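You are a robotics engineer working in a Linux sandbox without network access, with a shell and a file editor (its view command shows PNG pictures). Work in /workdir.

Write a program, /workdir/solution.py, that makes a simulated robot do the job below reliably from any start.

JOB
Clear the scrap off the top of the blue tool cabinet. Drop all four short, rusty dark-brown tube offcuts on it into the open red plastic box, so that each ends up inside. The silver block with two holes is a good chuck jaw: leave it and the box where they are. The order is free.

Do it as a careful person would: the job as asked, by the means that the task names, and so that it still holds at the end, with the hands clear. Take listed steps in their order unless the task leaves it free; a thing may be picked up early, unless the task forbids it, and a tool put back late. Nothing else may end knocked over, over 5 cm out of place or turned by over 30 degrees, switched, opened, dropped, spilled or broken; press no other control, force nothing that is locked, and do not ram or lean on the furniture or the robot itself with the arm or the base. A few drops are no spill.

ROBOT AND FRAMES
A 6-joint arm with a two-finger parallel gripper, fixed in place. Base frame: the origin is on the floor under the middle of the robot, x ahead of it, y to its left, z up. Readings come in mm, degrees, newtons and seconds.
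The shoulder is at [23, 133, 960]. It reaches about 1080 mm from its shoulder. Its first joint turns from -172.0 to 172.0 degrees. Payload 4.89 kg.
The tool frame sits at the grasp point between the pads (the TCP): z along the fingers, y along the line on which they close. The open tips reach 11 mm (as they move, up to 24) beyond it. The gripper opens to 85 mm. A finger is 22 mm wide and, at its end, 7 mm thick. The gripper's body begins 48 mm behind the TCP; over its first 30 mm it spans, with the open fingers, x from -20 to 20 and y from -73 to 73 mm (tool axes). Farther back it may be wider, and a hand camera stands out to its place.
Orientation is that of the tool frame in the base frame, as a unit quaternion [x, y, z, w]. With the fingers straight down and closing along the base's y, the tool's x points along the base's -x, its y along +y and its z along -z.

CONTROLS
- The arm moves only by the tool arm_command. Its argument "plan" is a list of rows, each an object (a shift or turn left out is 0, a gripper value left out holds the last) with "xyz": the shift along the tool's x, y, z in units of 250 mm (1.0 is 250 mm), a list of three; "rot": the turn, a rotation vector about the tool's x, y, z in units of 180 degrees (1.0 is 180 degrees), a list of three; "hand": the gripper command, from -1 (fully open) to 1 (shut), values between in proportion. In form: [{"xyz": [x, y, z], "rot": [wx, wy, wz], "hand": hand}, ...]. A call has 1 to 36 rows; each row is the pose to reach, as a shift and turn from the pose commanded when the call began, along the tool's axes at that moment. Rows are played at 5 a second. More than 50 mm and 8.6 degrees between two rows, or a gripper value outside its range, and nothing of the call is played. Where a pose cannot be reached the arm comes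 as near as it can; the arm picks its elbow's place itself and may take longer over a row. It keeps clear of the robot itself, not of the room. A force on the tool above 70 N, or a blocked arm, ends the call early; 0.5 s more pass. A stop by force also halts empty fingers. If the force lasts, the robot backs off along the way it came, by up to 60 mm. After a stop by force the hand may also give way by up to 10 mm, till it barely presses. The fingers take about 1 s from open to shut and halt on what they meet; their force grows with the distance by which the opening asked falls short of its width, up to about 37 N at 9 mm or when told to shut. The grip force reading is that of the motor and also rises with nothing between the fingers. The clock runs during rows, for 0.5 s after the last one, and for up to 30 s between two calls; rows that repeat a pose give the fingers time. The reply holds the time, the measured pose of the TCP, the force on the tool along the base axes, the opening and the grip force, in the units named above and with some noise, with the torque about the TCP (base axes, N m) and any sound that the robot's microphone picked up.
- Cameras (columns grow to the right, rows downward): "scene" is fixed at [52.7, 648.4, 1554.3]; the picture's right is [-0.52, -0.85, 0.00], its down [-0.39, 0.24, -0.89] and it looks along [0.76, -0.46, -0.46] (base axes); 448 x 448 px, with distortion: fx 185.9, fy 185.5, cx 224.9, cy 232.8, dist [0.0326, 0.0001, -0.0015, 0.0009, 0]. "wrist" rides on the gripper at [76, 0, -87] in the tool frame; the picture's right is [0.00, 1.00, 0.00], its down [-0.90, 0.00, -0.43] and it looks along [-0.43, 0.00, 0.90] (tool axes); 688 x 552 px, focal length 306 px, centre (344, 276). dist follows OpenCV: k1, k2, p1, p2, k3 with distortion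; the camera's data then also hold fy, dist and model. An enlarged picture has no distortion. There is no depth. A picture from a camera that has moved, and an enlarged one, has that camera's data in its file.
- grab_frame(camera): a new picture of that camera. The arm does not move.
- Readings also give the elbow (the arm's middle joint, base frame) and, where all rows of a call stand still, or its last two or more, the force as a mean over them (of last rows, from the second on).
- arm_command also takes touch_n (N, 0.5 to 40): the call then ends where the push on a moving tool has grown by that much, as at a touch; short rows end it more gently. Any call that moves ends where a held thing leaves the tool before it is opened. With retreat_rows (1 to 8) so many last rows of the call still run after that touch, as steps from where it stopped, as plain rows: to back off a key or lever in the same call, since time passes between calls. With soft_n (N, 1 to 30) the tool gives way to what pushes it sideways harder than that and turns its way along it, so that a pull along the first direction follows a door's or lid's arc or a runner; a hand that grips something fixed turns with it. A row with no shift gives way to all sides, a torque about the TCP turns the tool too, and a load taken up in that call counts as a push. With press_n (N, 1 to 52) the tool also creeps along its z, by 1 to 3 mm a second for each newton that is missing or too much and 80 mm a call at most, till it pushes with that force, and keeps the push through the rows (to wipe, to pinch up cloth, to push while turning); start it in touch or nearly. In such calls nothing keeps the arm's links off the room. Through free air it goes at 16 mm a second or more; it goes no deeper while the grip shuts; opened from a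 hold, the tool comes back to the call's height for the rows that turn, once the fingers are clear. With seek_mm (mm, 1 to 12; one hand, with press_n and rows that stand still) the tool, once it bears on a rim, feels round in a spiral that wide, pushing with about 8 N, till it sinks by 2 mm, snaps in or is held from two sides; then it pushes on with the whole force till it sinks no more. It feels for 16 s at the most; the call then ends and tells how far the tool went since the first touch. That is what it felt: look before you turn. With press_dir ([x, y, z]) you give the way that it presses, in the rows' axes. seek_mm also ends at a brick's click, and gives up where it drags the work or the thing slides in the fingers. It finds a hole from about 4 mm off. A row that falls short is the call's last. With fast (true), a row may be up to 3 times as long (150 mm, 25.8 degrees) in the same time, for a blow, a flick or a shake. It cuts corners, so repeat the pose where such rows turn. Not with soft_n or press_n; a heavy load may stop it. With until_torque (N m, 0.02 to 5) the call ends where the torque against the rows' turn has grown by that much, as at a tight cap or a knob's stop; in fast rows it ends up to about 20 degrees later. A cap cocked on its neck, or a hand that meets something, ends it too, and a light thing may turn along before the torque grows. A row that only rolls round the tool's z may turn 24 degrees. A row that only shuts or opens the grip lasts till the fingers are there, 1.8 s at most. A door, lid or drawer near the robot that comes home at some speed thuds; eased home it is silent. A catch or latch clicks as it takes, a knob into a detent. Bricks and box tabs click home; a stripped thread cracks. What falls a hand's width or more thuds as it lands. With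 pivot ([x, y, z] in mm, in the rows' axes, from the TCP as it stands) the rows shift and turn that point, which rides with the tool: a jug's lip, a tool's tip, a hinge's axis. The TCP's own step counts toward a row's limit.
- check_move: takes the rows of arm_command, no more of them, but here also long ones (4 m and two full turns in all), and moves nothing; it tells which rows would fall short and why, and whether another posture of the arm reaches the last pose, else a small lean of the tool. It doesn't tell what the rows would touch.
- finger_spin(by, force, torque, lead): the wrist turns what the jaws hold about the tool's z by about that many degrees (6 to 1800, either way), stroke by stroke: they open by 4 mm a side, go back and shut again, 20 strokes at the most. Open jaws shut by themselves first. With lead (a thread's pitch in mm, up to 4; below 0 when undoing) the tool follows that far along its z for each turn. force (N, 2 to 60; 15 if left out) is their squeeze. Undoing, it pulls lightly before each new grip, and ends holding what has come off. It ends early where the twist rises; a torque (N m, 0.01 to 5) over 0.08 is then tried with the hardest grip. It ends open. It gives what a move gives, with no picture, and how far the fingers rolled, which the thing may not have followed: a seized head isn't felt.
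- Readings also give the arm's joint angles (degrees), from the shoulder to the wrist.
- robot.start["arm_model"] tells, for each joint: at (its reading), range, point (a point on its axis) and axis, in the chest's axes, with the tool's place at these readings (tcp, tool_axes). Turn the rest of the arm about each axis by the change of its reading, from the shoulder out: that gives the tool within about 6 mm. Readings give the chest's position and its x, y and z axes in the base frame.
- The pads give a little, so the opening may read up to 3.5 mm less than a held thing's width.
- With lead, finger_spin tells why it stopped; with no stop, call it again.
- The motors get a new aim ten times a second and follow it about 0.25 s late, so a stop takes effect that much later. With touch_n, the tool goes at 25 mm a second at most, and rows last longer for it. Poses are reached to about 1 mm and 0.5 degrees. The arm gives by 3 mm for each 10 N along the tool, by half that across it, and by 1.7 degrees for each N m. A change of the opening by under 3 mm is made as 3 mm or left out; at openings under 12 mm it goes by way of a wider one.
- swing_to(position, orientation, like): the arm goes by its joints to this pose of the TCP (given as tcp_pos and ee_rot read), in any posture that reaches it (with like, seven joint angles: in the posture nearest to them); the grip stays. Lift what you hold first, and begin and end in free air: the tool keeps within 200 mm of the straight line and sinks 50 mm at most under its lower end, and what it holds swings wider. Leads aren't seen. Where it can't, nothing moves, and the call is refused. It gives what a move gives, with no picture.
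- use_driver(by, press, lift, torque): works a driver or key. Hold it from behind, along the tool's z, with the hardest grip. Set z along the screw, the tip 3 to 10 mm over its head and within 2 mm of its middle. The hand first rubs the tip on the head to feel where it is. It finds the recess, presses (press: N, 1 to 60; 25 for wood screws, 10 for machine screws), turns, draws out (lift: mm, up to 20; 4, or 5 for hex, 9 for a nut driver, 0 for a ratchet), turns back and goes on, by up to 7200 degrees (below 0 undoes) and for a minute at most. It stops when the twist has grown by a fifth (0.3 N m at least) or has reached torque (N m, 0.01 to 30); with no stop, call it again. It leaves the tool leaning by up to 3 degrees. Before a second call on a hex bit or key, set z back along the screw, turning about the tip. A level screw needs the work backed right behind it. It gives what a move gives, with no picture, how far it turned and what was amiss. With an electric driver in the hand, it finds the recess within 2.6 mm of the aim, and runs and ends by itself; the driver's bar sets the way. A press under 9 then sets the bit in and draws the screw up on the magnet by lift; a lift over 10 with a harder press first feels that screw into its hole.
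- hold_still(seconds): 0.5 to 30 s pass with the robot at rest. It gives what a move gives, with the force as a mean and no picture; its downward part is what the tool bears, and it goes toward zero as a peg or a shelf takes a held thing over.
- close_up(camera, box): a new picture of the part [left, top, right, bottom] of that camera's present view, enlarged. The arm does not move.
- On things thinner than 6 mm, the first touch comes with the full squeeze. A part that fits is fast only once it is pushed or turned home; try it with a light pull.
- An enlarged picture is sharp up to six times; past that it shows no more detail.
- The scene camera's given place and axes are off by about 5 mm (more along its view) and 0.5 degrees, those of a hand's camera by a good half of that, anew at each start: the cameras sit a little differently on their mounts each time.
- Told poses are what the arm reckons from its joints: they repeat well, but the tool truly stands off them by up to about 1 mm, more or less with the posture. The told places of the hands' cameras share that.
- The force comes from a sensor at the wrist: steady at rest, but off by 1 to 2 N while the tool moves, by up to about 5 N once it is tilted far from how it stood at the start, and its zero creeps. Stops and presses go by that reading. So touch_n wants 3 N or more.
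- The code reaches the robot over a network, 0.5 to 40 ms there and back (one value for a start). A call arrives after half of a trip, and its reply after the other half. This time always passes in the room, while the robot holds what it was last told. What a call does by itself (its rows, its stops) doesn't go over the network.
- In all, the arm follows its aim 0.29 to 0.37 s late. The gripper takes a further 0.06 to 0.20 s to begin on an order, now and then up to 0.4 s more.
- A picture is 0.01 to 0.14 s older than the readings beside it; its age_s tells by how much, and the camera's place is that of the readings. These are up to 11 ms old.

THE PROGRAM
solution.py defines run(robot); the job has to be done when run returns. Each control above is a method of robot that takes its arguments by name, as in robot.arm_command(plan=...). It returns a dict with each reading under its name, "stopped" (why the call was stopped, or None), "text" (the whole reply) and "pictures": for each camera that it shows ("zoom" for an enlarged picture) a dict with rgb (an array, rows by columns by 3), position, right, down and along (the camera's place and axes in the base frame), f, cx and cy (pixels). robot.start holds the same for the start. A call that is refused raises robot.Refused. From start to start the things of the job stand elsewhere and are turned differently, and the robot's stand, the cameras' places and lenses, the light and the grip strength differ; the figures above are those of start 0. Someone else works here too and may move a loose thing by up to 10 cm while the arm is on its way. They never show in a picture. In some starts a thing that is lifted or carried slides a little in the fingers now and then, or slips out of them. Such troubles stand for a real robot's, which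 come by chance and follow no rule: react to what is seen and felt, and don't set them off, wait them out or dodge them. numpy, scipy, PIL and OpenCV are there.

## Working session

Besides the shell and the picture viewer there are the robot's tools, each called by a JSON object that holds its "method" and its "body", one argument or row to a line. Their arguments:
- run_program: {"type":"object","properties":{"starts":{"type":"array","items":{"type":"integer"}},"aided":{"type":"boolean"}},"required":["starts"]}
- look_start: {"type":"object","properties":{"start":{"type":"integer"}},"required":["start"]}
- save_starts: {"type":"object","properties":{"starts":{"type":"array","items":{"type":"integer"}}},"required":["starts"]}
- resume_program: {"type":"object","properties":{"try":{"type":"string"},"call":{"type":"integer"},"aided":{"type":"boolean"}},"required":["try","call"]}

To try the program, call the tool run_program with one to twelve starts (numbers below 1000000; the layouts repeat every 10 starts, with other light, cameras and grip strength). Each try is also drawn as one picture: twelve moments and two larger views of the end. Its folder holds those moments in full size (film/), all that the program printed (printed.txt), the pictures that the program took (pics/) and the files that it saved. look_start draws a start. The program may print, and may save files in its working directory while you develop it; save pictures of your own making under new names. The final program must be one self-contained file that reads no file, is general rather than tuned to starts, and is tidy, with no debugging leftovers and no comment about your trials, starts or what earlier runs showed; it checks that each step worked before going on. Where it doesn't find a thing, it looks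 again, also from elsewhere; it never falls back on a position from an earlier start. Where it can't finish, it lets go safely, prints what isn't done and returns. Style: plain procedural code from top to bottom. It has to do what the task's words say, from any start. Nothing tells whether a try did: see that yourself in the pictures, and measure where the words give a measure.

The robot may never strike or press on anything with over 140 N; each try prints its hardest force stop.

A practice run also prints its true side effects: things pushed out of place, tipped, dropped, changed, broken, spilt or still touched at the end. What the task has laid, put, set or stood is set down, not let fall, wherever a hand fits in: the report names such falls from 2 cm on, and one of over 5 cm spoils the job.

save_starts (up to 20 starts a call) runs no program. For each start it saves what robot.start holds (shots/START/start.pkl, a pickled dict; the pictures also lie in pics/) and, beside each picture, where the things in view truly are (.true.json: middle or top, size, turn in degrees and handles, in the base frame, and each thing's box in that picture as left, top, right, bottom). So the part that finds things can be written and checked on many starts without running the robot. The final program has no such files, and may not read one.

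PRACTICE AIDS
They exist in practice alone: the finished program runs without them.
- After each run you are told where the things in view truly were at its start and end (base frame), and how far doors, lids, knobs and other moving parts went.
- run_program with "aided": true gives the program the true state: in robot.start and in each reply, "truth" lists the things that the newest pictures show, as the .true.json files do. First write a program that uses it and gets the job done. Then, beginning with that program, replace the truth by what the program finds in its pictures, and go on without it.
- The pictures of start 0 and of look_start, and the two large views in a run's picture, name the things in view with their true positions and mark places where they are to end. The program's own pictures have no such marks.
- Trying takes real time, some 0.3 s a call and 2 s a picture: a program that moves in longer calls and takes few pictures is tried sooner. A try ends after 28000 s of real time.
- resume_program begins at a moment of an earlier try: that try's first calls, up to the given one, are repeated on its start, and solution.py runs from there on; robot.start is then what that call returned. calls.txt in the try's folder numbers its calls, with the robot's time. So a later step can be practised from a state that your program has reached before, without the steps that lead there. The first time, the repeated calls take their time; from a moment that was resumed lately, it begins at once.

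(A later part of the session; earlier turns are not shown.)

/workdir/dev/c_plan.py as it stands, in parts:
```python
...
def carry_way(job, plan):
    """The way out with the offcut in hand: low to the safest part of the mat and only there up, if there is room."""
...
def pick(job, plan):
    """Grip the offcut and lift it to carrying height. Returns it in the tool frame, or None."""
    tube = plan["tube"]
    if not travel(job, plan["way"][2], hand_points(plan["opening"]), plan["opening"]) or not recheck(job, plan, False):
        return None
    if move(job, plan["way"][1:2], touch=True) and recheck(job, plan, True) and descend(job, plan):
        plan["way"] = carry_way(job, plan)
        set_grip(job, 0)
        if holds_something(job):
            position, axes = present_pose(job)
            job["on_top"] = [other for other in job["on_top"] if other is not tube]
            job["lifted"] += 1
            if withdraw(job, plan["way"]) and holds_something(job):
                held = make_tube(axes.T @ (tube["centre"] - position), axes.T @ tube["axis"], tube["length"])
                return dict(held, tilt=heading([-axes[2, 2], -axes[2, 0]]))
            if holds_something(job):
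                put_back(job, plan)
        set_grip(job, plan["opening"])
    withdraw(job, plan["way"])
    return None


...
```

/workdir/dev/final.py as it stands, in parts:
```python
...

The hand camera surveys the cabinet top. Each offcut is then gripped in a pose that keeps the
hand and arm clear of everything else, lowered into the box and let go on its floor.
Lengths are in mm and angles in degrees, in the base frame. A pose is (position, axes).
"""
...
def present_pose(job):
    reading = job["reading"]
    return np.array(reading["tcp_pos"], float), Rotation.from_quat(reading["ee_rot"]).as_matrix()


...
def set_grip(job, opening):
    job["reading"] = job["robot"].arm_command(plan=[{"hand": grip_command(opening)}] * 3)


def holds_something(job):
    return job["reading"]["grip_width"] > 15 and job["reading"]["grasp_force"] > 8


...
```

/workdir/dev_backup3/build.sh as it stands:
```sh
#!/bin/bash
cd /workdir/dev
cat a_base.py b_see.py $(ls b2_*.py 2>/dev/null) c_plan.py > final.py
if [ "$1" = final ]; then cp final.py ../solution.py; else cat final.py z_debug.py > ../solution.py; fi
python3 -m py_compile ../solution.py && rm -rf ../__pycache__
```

{"method": "run_program", "body": {
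  "starts": [50,51,52,53,54,55,56,57,58,59]
}}

```text
start 50: the program ran to its end; ended at 679 s after 191 calls; force stops 0; side effects: offcut on the floor; picture: runs/026_start50/film.png
truly, at the start (base frame, mm): rusty offcut middle [743.0, 9.0, 985.0], turned 22.0 degrees; scrap box middle [760.0, -246.0, 1045.0], turned 0.0 degrees; rusty offcut middle [576.0, 48.0, 989.0], turned -63.0 degrees; rusty offcut middle [657.0, 165.0, 1005.0], turned -90.0 degrees; rusty offcut middle [611.0, 167.0, 997.0], turned -4.0 degrees
truly, at the end (base frame, mm): rusty offcut middle [806.0, -231.0, 979.0], turned 101.0 degrees; scrap box middle [760.0, -246.0, 1045.0], turned 0.0 degrees; rusty offcut middle [720.0, -241.0, 979.0], turned -178.0 degrees
truly, parts that move: top tool cabinet drawer slides from 0 (shut) to 375 (open) mm: 0 at the start, 0 to 0 on the way, 0 at the end; second tool cabinet drawer slides from 0 (shut) to 375 (open) mm: 0 at the start, 0 to 0 on the way, 0 at the end; third tool cabinet drawer slides from 0 (shut) to 375 (open) mm: 0 at the start, 0 to 0 on the way, 0 at the end; fourth tool cabinet drawer slides from 0 (shut) to 375 (open) mm: 0 at the start, 0 to 0 on the way, 0 at the end
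search 5.1
push None
push None
push None
Not done: 3 of 4 offcuts seen in the box, 0 on the cabinet.

start 51: the program ran to its end; ended at 878 s after 267 calls; force stops 0; side effects: offcut on the floor; offcut was dropped, not set down; picture: runs/026_start51/film.png
truly, at the start (base frame, mm): rusty offcut middle [864.0, 208.0, 985.0], turned -98.0 degrees; scrap box middle [814.0, -230.0, 1045.0], turned 0.0 degrees; rusty offcut middle [563.0, 45.0, 989.0], turned -176.0 degrees; rusty offcut middle [939.0, 205.0, 1005.0], turned -158.0 degrees; rusty offcut middle [569.0, 128.0, 997.0], turned -8.0 degrees
truly, at the end (base frame, mm): scrap box middle [814.0, -230.0, 1045.0], turned 0.0 degrees; rusty offcut middle [804.0, -271.0, 979.0], turned -133.0 degrees; rusty offcut middle [831.0, -138.0, 1009.0], turned -159.0 degrees; rusty offcut middle [775.0, -166.0, 979.0], turned 15.0 degrees
truly, parts that move: top tool cabinet drawer slides from 0 (shut) to 375 (open) mm: 0 at the start, 0 to 0 on the way, 0 at the end; second tool cabinet drawer slides from 0 (shut) to 375 (open) mm: 0 at the start, 0 to 0 on the way, 0 at the end; third tool cabinet drawer slides from 0 (shut) to 375 (open) mm: 0 at the start, 0 to 0 on the way, 0 at the end; fourth tool cabinet drawer slides from 0 (shut) to 375 (open) mm: 0 at the start, 0 to 0 on the way, 0 at the end
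#10 recheck False True
#64 [628.4, 121.8, 1109.8] w=0.0  the held thing left the too
push None
push None
push None
Not done: 3 of 4 offcuts seen in the box, 0 on the cabinet.

start 52: the program ran to its end; ended at 764 s after 253 calls; force stops 0; side effects: offcut on the floor; picture: runs/026_start52/film.png
truly, at the start (base frame, mm): rusty offcut middle [750.0, 137.0, 985.0], turned 172.0 degrees; scrap box middle [625.0, -280.0, 1045.0], turned 0.0 degrees; rusty offcut middle [597.0, 88.0, 989.0], turned 22.0 degrees; rusty offcut middle [834.0, -46.0, 1005.0], turned -90.0 degrees; rusty offcut middle [577.0, 159.0, 997.0], turned 73.0 degrees; soft chuck jaw middle [615.0, 40.0, 980.0], turned 0.0 degrees
truly, at the end (base frame, mm): rusty offcut middle [664.0, -270.0, 979.0], turned 93.0 degrees; scrap box middle [625.0, -280.0, 1045.0], turned 0.0 degrees; rusty offcut middle [668.0, -186.0, 979.0], turned 149.0 degrees; rusty offcut middle [584.0, -217.0, 979.0], turned -18.0 degrees; rusty offcut middle [360.0, 295.0, 15.0], turned 25.0 degrees
truly, parts that move: top tool cabinet drawer slides from 0 (shut) to 375 (open) mm: 0 at the start, 0 to 0 on the way, 0 at the end; second tool cabinet drawer slides from 0 (shut) to 375 (open) mm: 0 at the start, 0 to 0 on the way, 0 at the end; third tool cabinet drawer slides from 0 (shut) to 375 (open) mm: 0 at the start, 0 to 0 on the way, 0 at the end; fourth tool cabinet drawer slides from 0 (shut) to 375 (open) mm: 0 at the start, 0 to 0 on the way, 0 at the end
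#46 recheck False True
push None
push None
push None
Not done: 3 of 4 offcuts seen in the box, 0 on the cabinet.

start 53: the program ran to its end; ended at 740 s after 223 calls; force stops 0; side effects: offcut on the floor; picture: runs/026_start53/film.png
truly, at the start (base frame, mm): rusty offcut middle [719.0, 156.0, 985.0], turned 99.0 degrees; scrap box middle [760.0, -241.0, 1045.0], turned 0.0 degrees; rusty offcut middle [579.0, 103.0, 989.0], turned -89.0 degrees; rusty offcut middle [959.0, 27.0, 1005.0], turned -81.0 degrees; rusty offcut middle [634.0, 65.0, 997.0], turned -8.0 degrees
truly, at the end (base frame, mm): rusty offcut middle [691.0, 318.0, 15.0], turned 93.0 degrees; scrap box middle [760.0, -241.0, 1045.0], turned 0.0 degrees; rusty offcut middle [720.0, -328.0, 979.0], turned -99.0 degrees; rusty offcut middle [747.0, -254.0, 979.0], turned -32.0 degrees; rusty offcut middle [745.0, -149.0, 979.0], turned -95.0 degrees
truly, parts that move: top tool cabinet drawer slides from 0 (shut) to 375 (open) mm: 0 at the start, 0 to 0 on the way, 0 at the end; second tool cabinet drawer slides from 0 (shut) to 375 (open) mm: 0 at the start, 0 to 0 on the way, 0 at the end; third tool cabinet drawer slides from 0 (shut) to 375 (open) mm: 0 at the start, 0 to 0 on the way, 0 at the end; fourth tool cabinet drawer slides from 0 (shut) to 375 (open) mm: 0 at the start, 0 to 0 on the way, 0 at the end
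#23 recheck False True
push None
push None
push None
Not done: 3 of 4 offcuts seen in the box, 0 on the cabinet.

start 54: the program ran to its end; ended at 443 s after 156 calls; force stops 0; side effects: none; picture: runs/026_start54/film.png
truly, at the start (base frame, mm): rusty offcut middle [753.0, -43.0, 985.0], turned -91.0 degrees; scrap box middle [632.0, -282.0, 1045.0], turned 180.0 degrees; rusty offcut middle [553.0, -51.0, 989.0], turned 175.0 degrees; rusty offcut middle [811.0, -11.0, 1005.0], turned -161.0 degrees; rusty offcut middle [509.0, 18.0, 997.0], turned -110.0 degrees; soft chuck jaw middle [586.0, 40.0, 980.0], turned 0.0 degrees
truly, at the end (base frame, mm): rusty offcut middle [672.0, -271.0, 979.0], turned -16.0 degrees; scrap box middle [632.0, -282.0, 1045.0], turned 180.0 degrees; rusty offcut middle [563.0, -297.0, 979.0], turned 46.0 degrees; rusty offcut middle [685.0, -192.0, 979.0], turned -92.0 degrees; rusty offcut middle [591.0, -217.0, 979.0], turned 8.0 degrees; soft chuck jaw middle [586.0, 40.0, 980.0], turned 0.0 degrees; top tool cabinet drawer middle [561.0, -150.0, 872.0], slid to 0.0 (shut 0.0, open 375.0)
truly, parts that move: top tool cabinet drawer slides from 0 (shut) to 375 (open) mm: 0 at the start, 0 to 0 on the way, 0 at the end; second tool cabinet drawer slides from 0 (shut) to 375 (open) mm: 0 at the start, 0 to 0 on the way, 0 at the end; third tool cabinet drawer slides from 0 (shut) to 375 (open) mm: 0 at the start, 0 to 0 on the way, 0 at the end; fourth tool cabinet drawer slides from 0 (shut) to 375 (open) mm: 0 at the start, 0 to 0 on the way, 0 at the end
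Done: all 4 offcuts are in the box.

start 55: the program ran to its end; ended at 1084 s after 268 calls; force stops 0; side effects: offcut on the floor; picture: runs/026_start55/film.png
truly, at the start (base frame, mm): rusty offcut middle [797.0, 187.0, 985.0], turned -66.0 degrees; scrap box middle [747.0, -230.0, 1045.0], turned 0.0 degrees; rusty offcut middle [544.0, 163.0, 989.0], turned -117.0 degrees; rusty offcut middle [717.0, 143.0, 1005.0], turned -119.0 degrees; rusty offcut middle [621.0, 50.0, 997.0], turned 3.0 degrees
truly, at the end (base frame, mm): rusty offcut middle [788.0, -187.0, 979.0], turned 174.0 degrees; scrap box middle [747.0, -231.0, 1045.0], turned 0.0 degrees; rusty offcut middle [806.0, 340.0, 15.0], turned -40.0 degrees; rusty offcut middle [708.0, -136.0, 979.0], turned -11.0 degrees; rusty offcut middle [707.0, -246.0, 979.0], turned -2.0 degrees
truly, parts that move: top tool cabinet drawer slides from 0 (shut) to 375 (open) mm: 0 at the start, 0 to 0 on the way, 0 at the end; second tool cabinet drawer slides from 0 (shut) to 375 (open) mm: 0 at the start, 0 to 0 on the way, 0 at the end; third tool cabinet drawer slides from 0 (shut) to 375 (open) mm: 0 at the start, 0 to 0 on the way, 0 at the end; fourth tool cabinet drawer slides from 0 (shut) to 375 (open) mm: 0 at the start, 0 to 0 on the way, 0 at the end
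#129 [645.9, 146.5, 1088.9] w=0.0  the held thing left the too
push None
push None
push None
Not done: 3 of 4 offcuts seen in the box, 0 on the cabinet.

start 56: the program ran to its end; ended at 1024 s after 283 calls; force stops 0; side effects: offcut on the floor; picture: runs/026_start56/film.png
truly, at the start (base frame, mm): rusty offcut middle [797.0, 150.0, 985.0], turned 16.0 degrees; scrap box middle [753.0, -241.0, 1045.0], turned -180.0 degrees; rusty offcut middle [546.0, -105.0, 989.0], turned 45.0 degrees; rusty offcut middle [690.0, -4.0, 1005.0], turned -175.0 degrees; rusty offcut middle [526.0, -17.0, 997.0], turned 31.0 degrees
truly, at the end (base frame, mm): rusty offcut middle [819.0, -121.0, 989.0], turned 113.0 degrees; scrap box middle [754.0, -241.0, 1045.0], turned -180.0 degrees; rusty offcut middle [711.0, -175.0, 979.0], turned -8.0 degrees; rusty offcut middle [830.0, -190.0, 979.0], turned 108.0 degrees; soft chuck jaw middle [728.0, 40.0, 980.0], turned 0.0 degrees; top tool cabinet drawer middle [611.0, -150.0, 872.0], slid to 0.0 (shut 0.0, open 375.0)
truly, parts that move: top tool cabinet drawer slides from 0 (shut) to 375 (open) mm: 0 at the start, 0 to 0 on the way, 0 at the end; second tool cabinet drawer slides from 0 (shut) to 375 (open) mm: 0 at the start, 0 to 0 on the way, 0 at the end; third tool cabinet drawer slides from 0 (shut) to 375 (open) mm: 0 at the start, 0 to 0 on the way, 0 at the end; fourth tool cabinet drawer slides from 0 (shut) to 375 (open) mm: 0 at the start, 0 to 0 on the way, 0 at the end
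search None
push (array([705. ,  -1.5, 989.8]), array([655.7,   1.8, 989.8]))
push None
push None
push None
Not done: 3 of 4 offcuts seen in the box, 0 on the cabinet.

start 57: the program ran to its end; ended at 718 s after 247 calls; force stops 0; side effects: offcut on the floor; picture: runs/026_start57/film.png
truly, at the start (base frame, mm): rusty offcut middle [714.0, -19.0, 985.0], turned 45.0 degrees; scrap box middle [826.0, -330.0, 1045.0], turned 0.0 degrees; rusty offcut middle [563.0, -283.0, 989.0], turned 144.0 degrees; rusty offcut middle [801.0, -66.0, 1005.0], turned -156.0 degrees; rusty offcut middle [589.0, 8.0, 997.0], turned 166.0 degrees
truly, at the end (base frame, mm): rusty offcut middle [759.0, -265.0, 979.0], turned -70.0 degrees; scrap box middle [826.0, -330.0, 1045.0], turned 0.0 degrees; rusty offcut middle [816.0, -209.0, 979.0], turned 137.0 degrees; rusty offcut middle [787.0, -346.0, 979.0], turned 34.0 degrees; rusty offcut middle [467.0, -188.0, 15.0], turned 177.0 degrees
truly, parts that move: top tool cabinet drawer slides from 0 (shut) to 375 (open) mm: 0 at the start, 0 to 0 on the way, -0 at the end; second tool cabinet drawer slides from 0 (shut) to 375 (open) mm: 0 at the start, 0 to 0 on the way, 0 at the end; third tool cabinet drawer slides from 0 (shut) to 375 (open) mm: 0 at the start, 0 to 0 on the way, 0 at the end; fourth tool cabinet drawer slides from 0 (shut) to 375 (open) mm: 0 at the start, 0 to 0 on the way, 0 at the end
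push None
push None
push None
Not done: 3 of 4 offcuts seen in the box, 0 on the cabinet.

start 58: the program ran to its end; ended at 719 s after 221 calls; force stops 0; side effects: offcut on the floor; picture: runs/026_start58/film.png
truly, at the start (base frame, mm): rusty offcut middle [780.0, -88.0, 985.0], turned -26.0 degrees; scrap box middle [705.0, -293.0, 1045.0], turned -87.0 degrees; rusty offcut middle [625.0, 74.0, 989.0], turned -156.0 degrees; rusty offcut middle [891.0, -27.0, 1005.0], turned -49.0 degrees; rusty offcut middle [626.0, -2.0, 997.0], turned -63.0 degrees
truly, at the end (base frame, mm): rusty offcut middle [642.0, -337.0, 979.0], turned 30.0 degrees; scrap box middle [705.0, -293.0, 1045.0], turned -87.0 degrees; rusty offcut middle [611.0, -255.0, 979.0], turned 168.0 degrees; rusty offcut middle [745.0, -250.0, 979.0], turned -91.0 degrees; rusty offcut middle [314.0, -63.0, 15.0], turned 156.0 degrees
truly, parts that move: top tool cabinet drawer slides from 0 (shut) to 375 (open) mm: 0 at the start, 0 to 0 on the way, -0 at the end; second tool cabinet drawer slides from 0 (shut) to 375 (open) mm: 0 at the start, 0 to 0 on the way, 0 at the end; third tool cabinet drawer slides from 0 (shut) to 375 (open) mm: 0 at the start, 0 to 0 on the way, 0 at the end; fourth tool cabinet drawer slides from 0 (shut) to 375 (open) mm: 0 at the start, 0 to 0 on the way, 0 at the end
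push None
push None
push None
Not done: 3 of 4 offcuts seen in the box, 0 on the cabinet.

start 59: the program ran to its end; ended at 567 s after 167 calls; force stops 0; side effects: offcut on the floor; offcut on the floor; picture: runs/026_start59/film.png
truly, at the start (base frame, mm): rusty offcut middle [885.0, -228.0, 985.0], turned -98.0 degrees; scrap box middle [650.0, -256.0, 1045.0], turned -177.0 degrees; rusty offcut middle [707.0, 6.0, 989.0], turned -58.0 degrees; rusty offcut middle [664.0, 129.0, 1005.0], turned -20.0 degrees; rusty offcut middle [549.0, 141.0, 997.0], turned 94.0 degrees
truly, at the end (base frame, mm): scrap box middle [650.0, -256.0, 1045.0], turned -177.0 degrees; rusty offcut middle [598.0, -257.0, 979.0], turned 40.0 degrees; rusty offcut middle [691.0, 340.0, 15.0], turned -117.0 degrees; rusty offcut middle [592.0, 246.0, 15.0], turned -60.0 degrees; soft chuck jaw middle [700.0, 74.0, 980.0], turned 0.0 degrees; top tool cabinet drawer middle [611.0, -150.0, 872.0], slid to 0.0 (shut 0.0, open 375.0)
truly, parts that move: top tool cabinet drawer slides from 0 (shut) to 375 (open) mm: 0 at the start, 0 to 0 on the way, 0 at the end; second tool cabinet drawer slides from 0 (shut) to 375 (open) mm: 0 at the start, 0 to 0 on the way, 0 at the end; third tool cabinet drawer slides from 0 (shut) to 375 (open) mm: 0 at the start, 0 to 0 on the way, 0 at the end; fourth tool cabinet drawer slides from 0 (shut) to 375 (open) mm: 0 at the start, 0 to 0 on the way, 0 at the end
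search None
push None
search None
push None
search None
push None
Not done: 1 of 4 offcuts seen in the box, 1 on the cabinet.
```

```bash
cd /workdir/dev; cp final_v022.py ../solution.py; grep -h "^DROP" /workdir/runs/026*/log.txt | awk '{s+=$NF;n++} END{print n, s/n}'; python3 t28.py 026 | grep -E "start|LOST"; grep -E "^take_stock" /workdir/runs/026_start59/log.txt | tail -1 | cut -c1-220;  grep -E "^take_stock" /workdir/runs/024_start29/log.txt | tail -1 | cut -c1-260
```

```text
51 11.8627
026_start50
  51 S75L61 h291 edge 87 box 138 jaw 63 -> LOST L d127 edge 45 box 37;
026_start51
  82 S52 h267 edge 72 box 187 jaw 49 -> LOST
026_start52
  25 S75 h278 edge 137 box 59 jaw 44 -> LOST
026_start53
  60 S52 h264 edge 38 box 184 jaw 45 -> LOST
026_start54
026_start55
  12 S59 h266 edge 120 box 105 jaw 86 -> LOST
026_start56
  12 S74 h151 edge 52 box 66 jaw 152 -> LOST
026_start57
  38 S76 h151 edge 63 box 157 jaw 173 -> LOST
026_start58
  12 S74 h276 edge 142 box 9 jaw 129 -> LOST
026_start59
  12 S76 h274 edge 105 box 135 jaw 64 -> LOST
  35 S92 h164 edge 63 box 173 jaw 24 -> LOST
take_stock (2.9s) top L[ 829.6 -309.9  971. ]L53@119 | in L[ 594.5 -259.6  975. ]L58@129 | cab [ 708.2 -151.6  329.6  220.2] box [ 648.7 -260.2    3.5  151.4  200.9 1126.6] jaw [698.4  73.8]
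take_stock (1.3s) top L[821.3 -92.7 977. ]L50@174 | in S[ 631.7 -165.  1001.7]L79 L[ 710.6 -315.4  981. ]L90@10 L[ 693.9 -222.1  981. ]L38@156 | cab [ 708.9 -151.7  328.   217.9] box [ 648.6 -256.2    3.6  150.6  199.9 1131.4] jaw [700.4  75.1]
```

```bash
cd /workdir/dev; cat > t39.py <<'EOF'
import glob,re,os,numpy as np
rows=[]
for d in sorted(glob.glob('/workdir/runs/0*')):
    if not os.path.exists(d+'/log.txt') or int(os.path.basename(d)[:3])<15: continue
    for blk in open(d+'/log.txt').read().split('choose_pick')[1:]:
        m=re.match(r' \(.*?\) ([SL])\[(.*?)\]L(\d+)(@-?\d+)? score (\S+) open (\S+) z \[(.*?)\] yaw (\S+) \[(.*?)\]',blk)
        if not m or 'DROP' in blk or 'plan_push' in blk.split('#')[0] and 'array' in blk.split('#')[0]: continue
        g=re.search(r'rows=3  tcp=\[(.*?)\] w=(\S+) g=([2-4]\d\.\d)',blk)
        if not g or float(g[2])<15: continue
        c=np.array(m[2].split(),float); z=np.array(eval(m[7])); p=np.array(m[9].split(),float)
        lost='left the tool' in blk or not re.search(r'plan_drop',blk)
        if m[1]=='L':
            a=np.radians(float(m[4][1:])); q=p+z*(p[2]-c[2])/-z[2]; off=abs((q-c)[:2]@[np.cos(a),np.sin(a)])
            kind='L endwise' if float(g[2])>40 else 'L mid' if off<6 else 'L half' if off<(int(m[3])/2-7)*0.75 else 'L end'
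        else: kind='S'; off=0
        rows.append((kind,lost))
        if lost and m[1]=='L': print(os.path.basename(d),kind,m[3],round(off),'tilt',round(np.degrees(np.arccos(-z[2]))),'w',g[2],'g',g[3],re.findall(r'tcp=\[.*, (\S+)\] .*left the tool',blk))
for k in sorted({k for k,_ in rows}): print(k,sum(l for kk,l in rows if kk==k),'/',sum(kk==k for kk,_ in rows))
EOF
python3 t39.py
```

```text
020_start40 L mid 91 0 tilt 0 w 29.3 g 36.8 []
020_start42 L mid 90 0 tilt 0 w 29.6 g 43.2 []
020_start45 L mid 90 0 tilt 0 w 29.2 g 42.7 []
023_start51 L mid 74 0 tilt 0 w 29.2 g 28.9 ['-0.9']
023_start56 L end 74 30 tilt 0 w 29.6 g 41.7 ['-0.4']
023_start56 L end 73 30 tilt 33 w 29.6 g 42.3 ['-0.9']
024_start29 L half 59 11 tilt 8 w 29.2 g 35.1 ['-0.4']
024_start55 L endwise 72 0 tilt 24 w 74.4 g 27.7 ['-0.6']
025_start51 L mid 75 0 tilt 0 w 29.2 g 28.6 ['-1.7']
025_start51 L end 74 30 tilt 8 w 29.7 g 28.6 ['-1.1']
025_start51 L endwise 50 0 tilt 0 w 50.0 g 28.8 ['-1.2']
025_start55 L mid 59 0 tilt 0 w 29.1 g 28.0 ['0.1']
025_start58 L half 60 12 tilt 0 w 29.2 g 40.6 ['0.1']
026_start55 L mid 90 0 tilt 0 w 29.1 g 27.7 ['-0.1']
L end 3 / 17
L endwise 2 / 18
L half 2 / 13
L mid 7 / 70
S 7 / 44
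```

```bash
cd /workdir/dev; python3 - <<'EOF'
s=open('c_plan.py').read()
s=s.replace('''        plan["way"] = carry_way(job, plan)
        set_grip(job, 0)
        if holds_something(job):
            position, axes = present_pose(job)
''','''        set_grip(job, 0)
        if holds_something(job):
            position, axes = present_pose(job)
            plan["way"] = carry_way(job, plan)
''')
open('c_plan.py','w').write(s)
s=open('a_base.py').read()
s=s.replace('''The hand camera surveys the cabinet top. Each offcut is then gripped in a pose that keeps the
hand and arm clear of everything else, lowered into the box and let go on its floor.
''','''The hand camera surveys the cabinet top. Each offcut is then gripped in a pose that keeps the
hand and arm clear of everything else, carried low to the box, lifted in and let go on its floor.
''')
open('a_base.py','w').write(s)
EOF
./build.sh; diff final_v022.py final.py | grep '^[<>]' | cut -c1-170 | head -120; awk 'length>130' final.py | wc -l; python3 -m pyflakes final.py 2>&1 | head -3; cat audit.py | head -30
```

```text
< hand and arm clear of everything else, lowered into the box and let go on its floor.
> hand and arm clear of everything else, carried low to the box, lifted in and let go on its floor.
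> SAG = 25.0                    # room for such sliding while it is carried low
< MOST_ATTEMPTS, MOST_PUSHES = 24, 5
> MOST_ATTEMPTS, MOST_PUSHES = 30, 5
<     """Whether the box is still where it was: red where it should show, and no red around it."""
>     """Whether the box is still where it was: no bare cabinet where it should show, and no red around it."""
<     reddish = sample(view["rgb"][..., 0] > 1.1 * view["rgb"][..., 1], pixels)
>     bare = sample(mat_mask(view) | view["blue"], pixels)
<     return stray.sum() < 30 + 0.012 * red.sum() and (core & ~reddish).sum() < 200 + 0.1 * core.sum()
>     return stray.sum() < 30 + 0.012 * red.sum() and (core & bare).sum() < 200 + 0.1 * core.sum()
< def against_mat(job, view):
<     """The logarithm of each pixel's red, green and blue relative to the mat, or None if that is not in view."""
> def against_mat(job, view, near=None):
>     """The logarithm of each pixel's red, green and blue relative to the mat (near a place); None if that is unseen."""
>     if near is not None:
>         spots = spots[np.argsort(np.linalg.norm(spots - near, axis=1))[:200]]
< def rust_patch(job, view, standing):
<     """Masks of what is brighter and browner than the mat, and of where a lying offcut would show."""
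<     colours = against_mat(job, view)
> def rust_patch(job, view, known, near=None):
>     """Masks of what is brighter and browner than the mat (near a place), and of where a lying offcut would show."""
>     colours = against_mat(job, view, near)
<     shown = np.uint8(in_sight(job, view, points) & (footprint_distance(job["cabinet"], points) < 12))
<     shown = cv2.resize(shown.reshape(g[::2, ::2].shape), (width, height), interpolation=cv2.INTER_NEAREST) > 0
<     for tube in standing:
>     shown = in_sight(job, view, points) & (footprint_distance(job["cabinet"], points) < 12)
>     if near is not None:
>         shown &= np.linalg.norm(points - near, axis=1) < 100
>     shown = cv2.resize(np.uint8(shown).reshape(g[::2, ::2].shape), (width, height), interpolation=cv2.INTER_NEAREST) > 0
>     for tube in known:
< def find_lying(job, views, standing):
<     """The offcuts that lie on the mat, on other things or in the box."""
<     sightings, tubes = [rust_patch(job, view, standing) for view in views], []
> def joined(tubes, piece):
>     """The offcuts with one more; but a piece that only continues one of them becomes part of it."""
>     for k, tube in enumerate(tubes):
>         ends = np.array([part["centre"] + side * part["length"] / 2 * part["axis"] for part in (tube, piece) for side in (1, -1)])
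>         first, last = max(itertools.combinations(ends, 2), key=lambda pair: np.linalg.norm(pair[1] - pair[0]))
>         whole = make_tube((first + last) / 2, last - first, np.linalg.norm(last - first))
>         off_line = np.linalg.norm(np.cross(ends - first, whole["axis"]), axis=1).max()
>         if off_line < 7 and whole["length"] < min(tube["length"] + piece["length"] + 12, TUBE_LENGTHS[1] - 10):
>             return tubes[:k] + [dict(whole, doubtful=True)] + tubes[k + 1:]
>     return tubes + [piece]
> 
> 
> def faint_spots(job, views, known):
>     """Places on the mat where several views show something brown that is no known offcut."""
>     seen = [on_level(view, pixels_of(patch).mean(0), job["cabinet"]["top"] + TUBE_RADIUS)
>             for view in views for patch in patches(rust_patch(job, view, known)["rust"], 60)]
>     spots = []
>     for spot in seen:
>         repeated = sum(np.linalg.norm(spot - other) < 25 for other in seen) > 1
>         new = all(np.linalg.norm(spot - other) > 40 for other in spots + [tube["centre"] for tube in known])
>         if repeated and new and footprint_distance(job["box"], spot) > 0 > footprint_distance(job["cabinet"], spot):
>             spots.append(spot)
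>     return spots
> 
> 
> def find_lying(job, views, known, near=None):
>     """Further offcuts that lie on the mat, on other things or in the box. Near a given place, shade is allowed for."""
>     sightings, tubes = [rust_patch(job, view, known, near) for view in views], []
<                 tubes.append(dict(tube, doubtful=(rust > 0.6).sum() < 2))
>                 tubes = joined(tubes, dict(tube, doubtful=(rust > 0.6).sum() < 2))
>     if len(tubes) < OFFCUTS and len(views) >= 4:
>         for spot in faint_spots(job, views, tubes):
>             tubes += find_lying(job, views, tubes, spot)
> def fall_risk(job, tube, start, end):
>     """How readily an offcut that slipped on these stretches would bounce off the cabinet: high up, at an edge, over steel."""
>     points = np.linspace(start, end, 8)
>     below = points * [1, 1, 0] + (job["cabinet"]["top"] + TUBE_RADIUS) * UP
>     steel = [tube_distance(other, below) for other in other_tubes(job, tube)]
>     if job["jaw"]:
>         steel.append(footprint_distance(job["jaw"], below))
>     edge = footprint_distance(job["cabinet"], below).clip(None, 0)
>     danger = np.exp(-(edge / 110) ** 2) + sum(0.5 * np.exp(-(distance.clip(0) / 40) ** 2) for distance in steel)
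>     return (danger * (points[..., 2] - tube["centre"][2]) ** 1.5).mean(0) * np.linalg.norm(end - start, axis=-1)
> 
> 
> def carry_way(job, plan):
>     """The way out with the offcut in hand: low to the safest part of the mat and only there up, if there is room."""
>     tube, box, (grip, (above, axes), (top, _)) = plan["tube"], job["box"], plan["way"]
>     corners = np.vstack([mat_spots(job) * [1, 1, 0] + (above[2] + climb) * UP for climb in (15, 45, 75)] + [top])
>     tops = corners * [1, 1, 0] + top[2] * UP
>     rims = from_block_frame(box, in_block_frame(box, tops).clip(-box["half"], box["half"]), top[2])
>     risks = sum(fall_risk(job, tube, start, end) for start, end in ((above, corners), (corners, tops), (tops, rims)))
>     sagging = (np.vstack([tube_points(tube), tube_points(tube) - SAG * UP]) - grip[0]) @ axes
>     shape = np.vstack([hand_points(plan["opening"]), hand_points(2 * TUBE_RADIUS), sagging])
>     for k in np.argsort(risks)[:np.sum(risks < 0.9 * risks[-1])]:
>         way = [(position, axes) for position in (above, corners[k], tops[k])]
>         if clearance(job, poses_along(job, way), shape, other_tubes(job, tube), GOOD_GAP) >= GOOD_GAP:
>             return [grip] + way
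>     return plan["way"]
> 
> 
<     sightings = [rust_patch(job, view, other_tubes(job, tube))]
>     sightings = [rust_patch(job, view, other_tubes(job, tube), tube["centre"])]
<     return seen if near and shares_of(seen, sightings, "rust").sum() > 0.7 else None
>     return seen if near and shares_of(seen, sightings, "rust").sum() > 0.55 else None
<     plan["way"] = [(centre + spin @ (position - tube["centre"]), spin @ axes) for position, axes in plan["way"]]
>     plan["way"][:2] = [(centre + spin @ (position - tube["centre"]), spin @ axes) for position, axes in plan["way"][:2]]
<     return move(job, [pose for pose in way[1:] if pose[0][2] > height] or way[2:], step_mm=25)
>     return move(job, [pose for pose in way[1:] if pose[0][2] > height] or way[-1:], step_mm=25)
>             plan["way"] = carry_way(job, plan)
<         travel(job, plan["way"][2], np.vstack([hand_points(2 * TUBE_RADIUS), tube_points(held)]))
>         travel(job, plan["way"][-1], np.vstack([hand_points(2 * TUBE_RADIUS), tube_points(held)]))
0
python3.13: No module named pyflakes
import sys,glob,re,pickle,numpy as np
for d in sorted(glob.glob(f'/workdir/runs/{sys.argv[1]}_*')):
    L=open(d+'/log.txt').read().split('\n'); seq=''; n=0; last=''
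    for l in L:
        if 'grab_frame' in l: n+=1
        if l.startswith('take_stock'):
            top=l.split('| in')[0].count('['); inb=l.split('| in')[1].split('|')[0].count('['); last=f'{n}v:{top}+{inb}'
        if l.startswith('choose_pick'):
            m=re.search(r'([SL])\[.*score ([\d.]+)',l); seq+=f' {last}>'+(f'{m[1]}{float(m[2]):.0f}' if m else 'None'); n=0
        if l.startswith('recheck') or l.startswith('plan_drop'): n=-1 if l.startswith('plan_drop') else 0
    F=max(np.linalg.norm(eval(m)) for m in re.findall(r'f=(\[.*?\])','\n'.join(L)))
    top=re.search(r'first_survey.*cab \[(.*)\]','\n'.join(L))[1].split()[-1]
    print(d.split('start')[-1],seq,last,f'F{F:.0f} z{top}')
```

{"method": "run_program", "body": {
  "starts": [2000,2001,2002,2003,2004,2005,2006,2007,2008,2009]
}}

```text
start 2000: the program ran to its end; ended at 469 s after 169 calls; force stops 0; side effects: none; picture: runs/027_start2000/film.png
truly, at the start (base frame, mm): rusty offcut middle [743.0, 9.0, 985.0], turned 22.0 degrees; scrap box middle [760.0, -246.0, 1045.0], turned 0.0 degrees; rusty offcut middle [576.0, 48.0, 989.0], turned -63.0 degrees; rusty offcut middle [657.0, 165.0, 1005.0], turned -90.0 degrees; rusty offcut middle [611.0, 167.0, 997.0], turned -4.0 degrees
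truly, at the end (base frame, mm): rusty offcut middle [745.0, -311.0, 989.0], turned -26.0 degrees; scrap box middle [760.0, -246.0, 1045.0], turned 0.0 degrees; rusty offcut middle [684.0, -380.0, 979.0], turned 150.0 degrees; rusty offcut middle [747.0, -153.0, 1009.0], turned -90.0 degrees; rusty offcut middle [719.0, -207.0, 1001.0], turned 44.0 degrees; soft chuck jaw middle [750.0, 74.0, 980.0], turned 0.0 degrees; top tool cabinet drawer middle [661.0, -150.0, 872.0], slid to 0.0 (shut 0.0, open 375.0)
truly, parts that move: top tool cabinet drawer slides from 0 (shut) to 375 (open) mm: 0 at the start, 0 to 0 on the way, 0 at the end; second tool cabinet drawer slides from 0 (shut) to 375 (open) mm: 0 at the start, 0 to 0 on the way, 0 at the end; third tool cabinet drawer slides from 0 (shut) to 375 (open) mm: 0 at the start, 0 to 0 on the way, 0 at the end; fourth tool cabinet drawer slides from 0 (shut) to 375 (open) mm: 0 at the start, 0 to 0 on the way, 0 at the end
#10 recheck False True
#42 [636.9, 146.0, 1079.0] w=0.0  the held thing left the too
#55 [658.3, 13.5, 1131.5] w=0.0  the held thing left the too
#68 [612.7, 133.8, 1075.0] w=0.0  the held thing left the too
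#114 [759.1, 7.7, 1139.6] w=0.0  the held thing left the too
#128 [682.3, 33.3, 1101.2] w=0.0  the held thing left the too
#142 [751.4, 7.7, 1042.0] w=0.0  the held thing left the too
Done: all 4 offcuts are in the box.

start 2001: the program ran to its end; ended at 371 s after 133 calls; force stops 0; side effects: none; picture: runs/027_start2001/film.png
truly, at the start (base frame, mm): rusty offcut middle [864.0, 208.0, 985.0], turned -98.0 degrees; scrap box middle [814.0, -230.0, 1045.0], turned 0.0 degrees; rusty offcut middle [563.0, 45.0, 989.0], turned -176.0 degrees; rusty offcut middle [939.0, 205.0, 1005.0], turned -158.0 degrees; rusty offcut middle [569.0, 128.0, 997.0], turned -8.0 degrees
truly, at the end (base frame, mm): rusty offcut middle [839.0, -243.0, 989.0], turned -102.0 degrees; scrap box middle [814.0, -230.0, 1045.0], turned 0.0 degrees; rusty offcut middle [776.0, -327.0, 979.0], turned -169.0 degrees; rusty offcut middle [831.0, -167.0, 1009.0], turned 173.0 degrees; rusty offcut middle [774.0, -141.0, 1001.0], turned 47.0 degrees
truly, parts that move: top tool cabinet drawer slides from 0 (shut) to 375 (open) mm: 0 at the start, 0 to 0 on the way, 0 at the end; second tool cabinet drawer slides from 0 (shut) to 375 (open) mm: 0 at the start, 0 to 0 on the way, 0 at the end; third tool cabinet drawer slides from 0 (shut) to 375 (open) mm: 0 at the start, 0 to 0 on the way, 0 at the end; fourth tool cabinet drawer slides from 0 (shut) to 375 (open) mm: 0 at the start, 0 to 0 on the way, 0 at the end
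#13 [646.4, 54.0, 1062.5] w=0.0  the held thing left the too
#32 [726.9, 40.3, 1142.4] w=0.0 : the held thing left the to
#108 [706.7, 35.4, 1038.5] w=0.0  the held thing left the too
Done: all 4 offcuts are in the box.

start 2002: the program ran to its end; ended at 589 s after 137 calls; force stops 0; side effects: none; picture: runs/027_start2002/film.png
truly, at the start (base frame, mm): rusty offcut middle [750.0, 137.0, 985.0], turned 172.0 degrees; scrap box middle [625.0, -280.0, 1045.0], turned 0.0 degrees; rusty offcut middle [597.0, 88.0, 989.0], turned 22.0 degrees; rusty offcut middle [834.0, -46.0, 1005.0], turned -90.0 degrees; rusty offcut middle [577.0, 159.0, 997.0], turned 73.0 degrees; soft chuck jaw middle [615.0, 40.0, 980.0], turned 0.0 degrees
truly, at the end (base frame, mm): rusty offcut middle [664.0, -188.0, 989.0], turned 82.0 degrees; scrap box middle [625.0, -280.0, 1045.0], turned 0.0 degrees; rusty offcut middle [693.0, -65.0, 989.0], turned -43.0 degrees; rusty offcut middle [613.0, -215.0, 1009.0], turned -90.0 degrees; rusty offcut middle [664.0, -292.0, 1001.0], turned 73.0 degrees
truly, parts that move: top tool cabinet drawer slides from 0 (shut) to 375 (open) mm: 0 at the start, 0 to 0 on the way, 0 at the end; second tool cabinet drawer slides from 0 (shut) to 375 (open) mm: 0 at the start, 0 to 0 on the way, 0 at the end; third tool cabinet drawer slides from 0 (shut) to 375 (open) mm: 0 at the start, 0 to 0 on the way, 0 at the end; fourth tool cabinet drawer slides from 0 (shut) to 375 (open) mm: 0 at the start, 0 to 0 on the way, 0 at the end
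#13 [710.3, -13.3, 1165.9] w=0.0 : the held thing left the to
#74 [710.6, 36.8, 1223.8] w=0.0 : the held thing left the to
search None
push (array([632.7, -51.5, 991.1]), array([762.7, -51.5, 991.1]))
search None
push (array([636.9, -51.5, 991.1]), array([766.9, -51.5, 991.1]))
search None
push (array([641.9, -51.1, 991.1]), array([771.9, -51.1, 991.1]))
search None
push (array([647.2, -51.2, 991.1]), array([777.2, -51.2, 991.1]))
search None
push (array([653.9, -51.3, 991.1]), array([783.9, -51.3, 991.1]))
search None
search None
search None
Not done: 3 of 4 offcuts seen in the box, 1 on the cabinet.

start 2003: the program ran to its end; ended at 212 s after 74 calls; force stops 0; side effects: none; picture: runs/027_start2003/film.png
truly, at the start (base frame, mm): rusty offcut middle [719.0, 156.0, 985.0], turned 99.0 degrees; scrap box middle [760.0, -241.0, 1045.0], turned 0.0 degrees; rusty offcut middle [579.0, 103.0, 989.0], turned -89.0 degrees; rusty offcut middle [959.0, 27.0, 1005.0], turned -81.0 degrees; rusty offcut middle [634.0, 65.0, 997.0], turned -8.0 degrees
truly, at the end (base frame, mm): rusty offcut middle [718.0, -305.0, 989.0], turned 158.0 degrees; scrap box middle [760.0, -241.0, 1045.0], turned 0.0 degrees; rusty offcut middle [746.0, -254.0, 993.0], turned -89.0 degrees; rusty offcut middle [852.0, -149.0, 1009.0], turned -82.0 degrees; rusty offcut middle [746.0, -149.0, 1001.0], turned -8.0 degrees; soft chuck jaw middle [750.0, 79.0, 980.0], turned 0.0 degrees
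truly, parts that move: top tool cabinet drawer slides from 0 (shut) to 375 (open) mm: 0 at the start, 0 to 0 on the way, 0 at the end; second tool cabinet drawer slides from 0 (shut) to 375 (open) mm: 0 at the start, 0 to 0 on the way, 0 at the end; third tool cabinet drawer slides from 0 (shut) to 375 (open) mm: 0 at the start, 0 to 0 on the way, 0 at the end; fourth tool cabinet drawer slides from 0 (shut) to 375 (open) mm: 0 at the start, 0 to 0 on the way, 0 at the end
Done: all 4 offcuts are in the box.

start 2004: the program ran to its end; ended at 224 s after 74 calls; force stops 0; side effects: none; picture: runs/027_start2004/film.png
truly, at the start (base frame, mm): rusty offcut middle [753.0, -43.0, 985.0], turned -91.0 degrees; scrap box middle [632.0, -282.0, 1045.0], turned 180.0 degrees; rusty offcut middle [553.0, -51.0, 989.0], turned 175.0 degrees; rusty offcut middle [811.0, -11.0, 1005.0], turned -161.0 degrees; rusty offcut middle [509.0, 18.0, 997.0], turned -110.0 degrees
truly, at the end (base frame, mm): rusty offcut middle [642.0, -376.0, 989.0], turned -122.0 degrees; scrap box middle [632.0, -282.0, 1045.0], turned 180.0 degrees; rusty offcut middle [536.0, -270.0, 993.0], turned 87.0 degrees; rusty offcut middle [673.0, -192.0, 1009.0], turned -162.0 degrees; rusty offcut middle [620.0, -192.0, 1001.0], turned -110.0 degrees; soft chuck jaw middle [586.0, 40.0, 980.0], turned 0.0 degrees; top tool cabinet drawer middle [561.0, -150.0, 872.0], slid to 0.0 (shut 0.0, open 375.0)
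truly, parts that move: top tool cabinet drawer slides from 0 (shut) to 375 (open) mm: 0 at the start, 0 to 0 on the way, 0 at the end; second tool cabinet drawer slides from 0 (shut) to 375 (open) mm: 0 at the start, 0 to 0 on the way, 0 at the end; third tool cabinet drawer slides from 0 (shut) to 375 (open) mm: 0 at the start, 0 to 0 on the way, 0 at the end; fourth tool cabinet drawer slides from 0 (shut) to 375 (open) mm: 0 at the start, 0 to 0 on the way, 0 at the end
Done: all 4 offcuts are in the box.

start 2005: the program ran to its end; ended at 212 s after 74 calls; force stops 0; side effects: none; picture: runs/027_start2005/film.png
truly, at the start (base frame, mm): rusty offcut middle [797.0, 187.0, 985.0], turned -66.0 degrees; scrap box middle [747.0, -230.0, 1045.0], turned 0.0 degrees; rusty offcut middle [544.0, 163.0, 989.0], turned -117.0 degrees; rusty offcut middle [717.0, 143.0, 1005.0], turned -119.0 degrees; rusty offcut middle [621.0, 50.0, 997.0], turned 3.0 degrees
truly, at the end (base frame, mm): rusty offcut middle [705.0, -294.0, 989.0], turned -6.0 degrees; scrap box middle [747.0, -230.0, 1045.0], turned 0.0 degrees; rusty offcut middle [731.0, -243.0, 993.0], turned -116.0 degrees; rusty offcut middle [734.0, -190.0, 1009.0], turned -119.0 degrees; rusty offcut middle [734.0, -137.0, 1001.0], turned 4.0 degrees; soft chuck jaw middle [737.0, 90.0, 980.0], turned 0.0 degrees
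truly, parts that move: top tool cabinet drawer slides from 0 (shut) to 375 (open) mm: 0 at the start, 0 to 0 on the way, 0 at the end; second tool cabinet drawer slides from 0 (shut) to 375 (open) mm: 0 at the start, 0 to 0 on the way, 0 at the end; third tool cabinet drawer slides from 0 (shut) to 375 (open) mm: 0 at the start, 0 to 0 on the way, 0 at the end; fourth tool cabinet drawer slides from 0 (shut) to 375 (open) mm: 0 at the start, 0 to 0 on the way, 0 at the end
Done: all 4 offcuts are in the box.

start 2006: the program ran to its end; ended at 202 s after 74 calls; force stops 0; side effects: none; picture: runs/027_start2006/film.png
truly, at the start (base frame, mm): rusty offcut middle [797.0, 150.0, 985.0], turned 16.0 degrees; scrap box middle [753.0, -241.0, 1045.0], turned -180.0 degrees; rusty offcut middle [546.0, -105.0, 989.0], turned 45.0 degrees; rusty offcut middle [690.0, -4.0, 1005.0], turned -175.0 degrees; rusty offcut middle [526.0, -17.0, 997.0], turned 31.0 degrees
truly, at the end (base frame, mm): rusty offcut middle [739.0, -252.0, 989.0], turned 16.0 degrees; scrap box middle [753.0, -241.0, 1045.0], turned -180.0 degrees; rusty offcut middle [818.0, -149.0, 993.0], turned 46.0 degrees; rusty offcut middle [712.0, -306.0, 1009.0], turned -175.0 degrees; rusty offcut middle [737.0, -149.0, 1001.0], turned 31.0 degrees
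truly, parts that move: top tool cabinet drawer slides from 0 (shut) to 375 (open) mm: 0 at the start, 0 to 0 on the way, 0 at the end; second tool cabinet drawer slides from 0 (shut) to 375 (open) mm: 0 at the start, 0 to 0 on the way, 0 at the end; third tool cabinet drawer slides from 0 (shut) to 375 (open) mm: 0 at the start, 0 to 0 on the way, 0 at the end; fourth tool cabinet drawer slides from 0 (shut) to 375 (open) mm: 0 at the start, 0 to 0 on the way, 0 at the end
Done: all 4 offcuts are in the box.

start 2007: the program ran to its end; ended at 255 s after 87 calls; force stops 0; side effects: none; picture: runs/027_start2007/film.png
truly, at the start (base frame, mm): rusty offcut middle [714.0, -19.0, 985.0], turned 45.0 degrees; scrap box middle [826.0, -330.0, 1045.0], turned 0.0 degrees; rusty offcut middle [563.0, -283.0, 989.0], turned 144.0 degrees; rusty offcut middle [801.0, -66.0, 1005.0], turned -156.0 degrees; rusty offcut middle [589.0, 8.0, 997.0], turned 166.0 degrees
truly, at the end (base frame, mm): rusty offcut middle [792.0, -326.0, 989.0], turned -15.0 degrees; scrap box middle [826.0, -330.0, 1045.0], turned 0.0 degrees; rusty offcut middle [758.0, -239.0, 993.0], turned 21.0 degrees; rusty offcut middle [796.0, -409.0, 1009.0], turned -156.0 degrees; rusty offcut middle [851.0, -239.0, 1001.0], turned 162.0 degrees
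truly, parts that move: top tool cabinet drawer slides from 0 (shut) to 375 (open) mm: 0 at the start, 0 to 0 on the way, 0 at the end; second tool cabinet drawer slides from 0 (shut) to 375 (open) mm: 0 at the start, 0 to 0 on the way, 0 at the end; third tool cabinet drawer slides from 0 (shut) to 375 (open) mm: 0 at the start, 0 to 0 on the way, 0 at the end; fourth tool cabinet drawer slides from 0 (shut) to 375 (open) mm: 0 at the start, 0 to 0 on the way, 0 at the end
#45 [707.9, -37.2, 1169.3] w=0.0 : the held thing left the to
Done: all 4 offcuts are in the box.

start 2008: the program ran to its end; ended at 216 s after 74 calls; force stops 0; side effects: none; picture: runs/027_start2008/film.png
truly, at the start (base frame, mm): rusty offcut middle [780.0, -88.0, 985.0], turned -26.0 degrees; scrap box middle [705.0, -293.0, 1045.0], turned -87.0 degrees; rusty offcut middle [625.0, 74.0, 989.0], turned -156.0 degrees; rusty offcut middle [891.0, -27.0, 1005.0], turned -49.0 degrees; rusty offcut middle [626.0, -2.0, 997.0], turned -63.0 degrees
truly, at the end (base frame, mm): rusty offcut middle [772.0, -331.0, 989.0], turned 64.0 degrees; scrap box middle [705.0, -293.0, 1045.0], turned -87.0 degrees; rusty offcut middle [638.0, -309.0, 993.0], turned -156.0 degrees; rusty offcut middle [769.0, -248.0, 1009.0], turned -50.0 degrees; rusty offcut middle [689.0, -254.0, 1001.0], turned -63.0 degrees
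truly, parts that move: top tool cabinet drawer slides from 0 (shut) to 375 (open) mm: 0 at the start, 0 to 0 on the way, 0 at the end; second tool cabinet drawer slides from 0 (shut) to 375 (open) mm: 0 at the start, 0 to 0 on the way, 0 at the end; third tool cabinet drawer slides from 0 (shut) to 375 (open) mm: 0 at the start, 0 to 0 on the way, 0 at the end; fourth tool cabinet drawer slides from 0 (shut) to 375 (open) mm: 0 at the start, 0 to 0 on the way, 0 at the end
Done: all 4 offcuts are in the box.

start 2009: the program ran to its end; ended at 268 s after 81 calls; force stops 0; side effects: none; picture: runs/027_start2009/film.png
truly, at the start (base frame, mm): rusty offcut middle [885.0, -228.0, 985.0], turned -98.0 degrees; scrap box middle [650.0, -256.0, 1045.0], turned -177.0 degrees; rusty offcut middle [707.0, 6.0, 989.0], turned -58.0 degrees; rusty offcut middle [664.0, 129.0, 1005.0], turned -20.0 degrees; rusty offcut middle [549.0, 141.0, 997.0], turned 94.0 degrees
truly, at the end (base frame, mm): rusty offcut middle [618.0, -377.0, 989.0], turned -88.0 degrees; scrap box middle [650.0, -256.0, 1045.0], turned -177.0 degrees; rusty offcut middle [668.0, -321.0, 993.0], turned -59.0 degrees; rusty offcut middle [664.0, -216.0, 1009.0], turned -20.0 degrees; rusty offcut middle [633.0, -165.0, 1001.0], turned 94.0 degrees; soft chuck jaw middle [700.0, 74.0, 980.0], turned 0.0 degrees
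truly, parts that move: top tool cabinet drawer slides from 0 (shut) to 375 (open) mm: 0 at the start, 0 to 0 on the way, 0 at the end; second tool cabinet drawer slides from 0 (shut) to 375 (open) mm: 0 at the start, 0 to 0 on the way, 0 at the end; third tool cabinet drawer slides from 0 (shut) to 375 (open) mm: 0 at the start, 0 to 0 on the way, 0 at the end; fourth tool cabinet drawer slides from 0 (shut) to 375 (open) mm: 0 at the start, 0 to 0 on the way, 0 at the end
#58 recheck False True
search 5.0
Done: all 4 offcuts are in the box.
```

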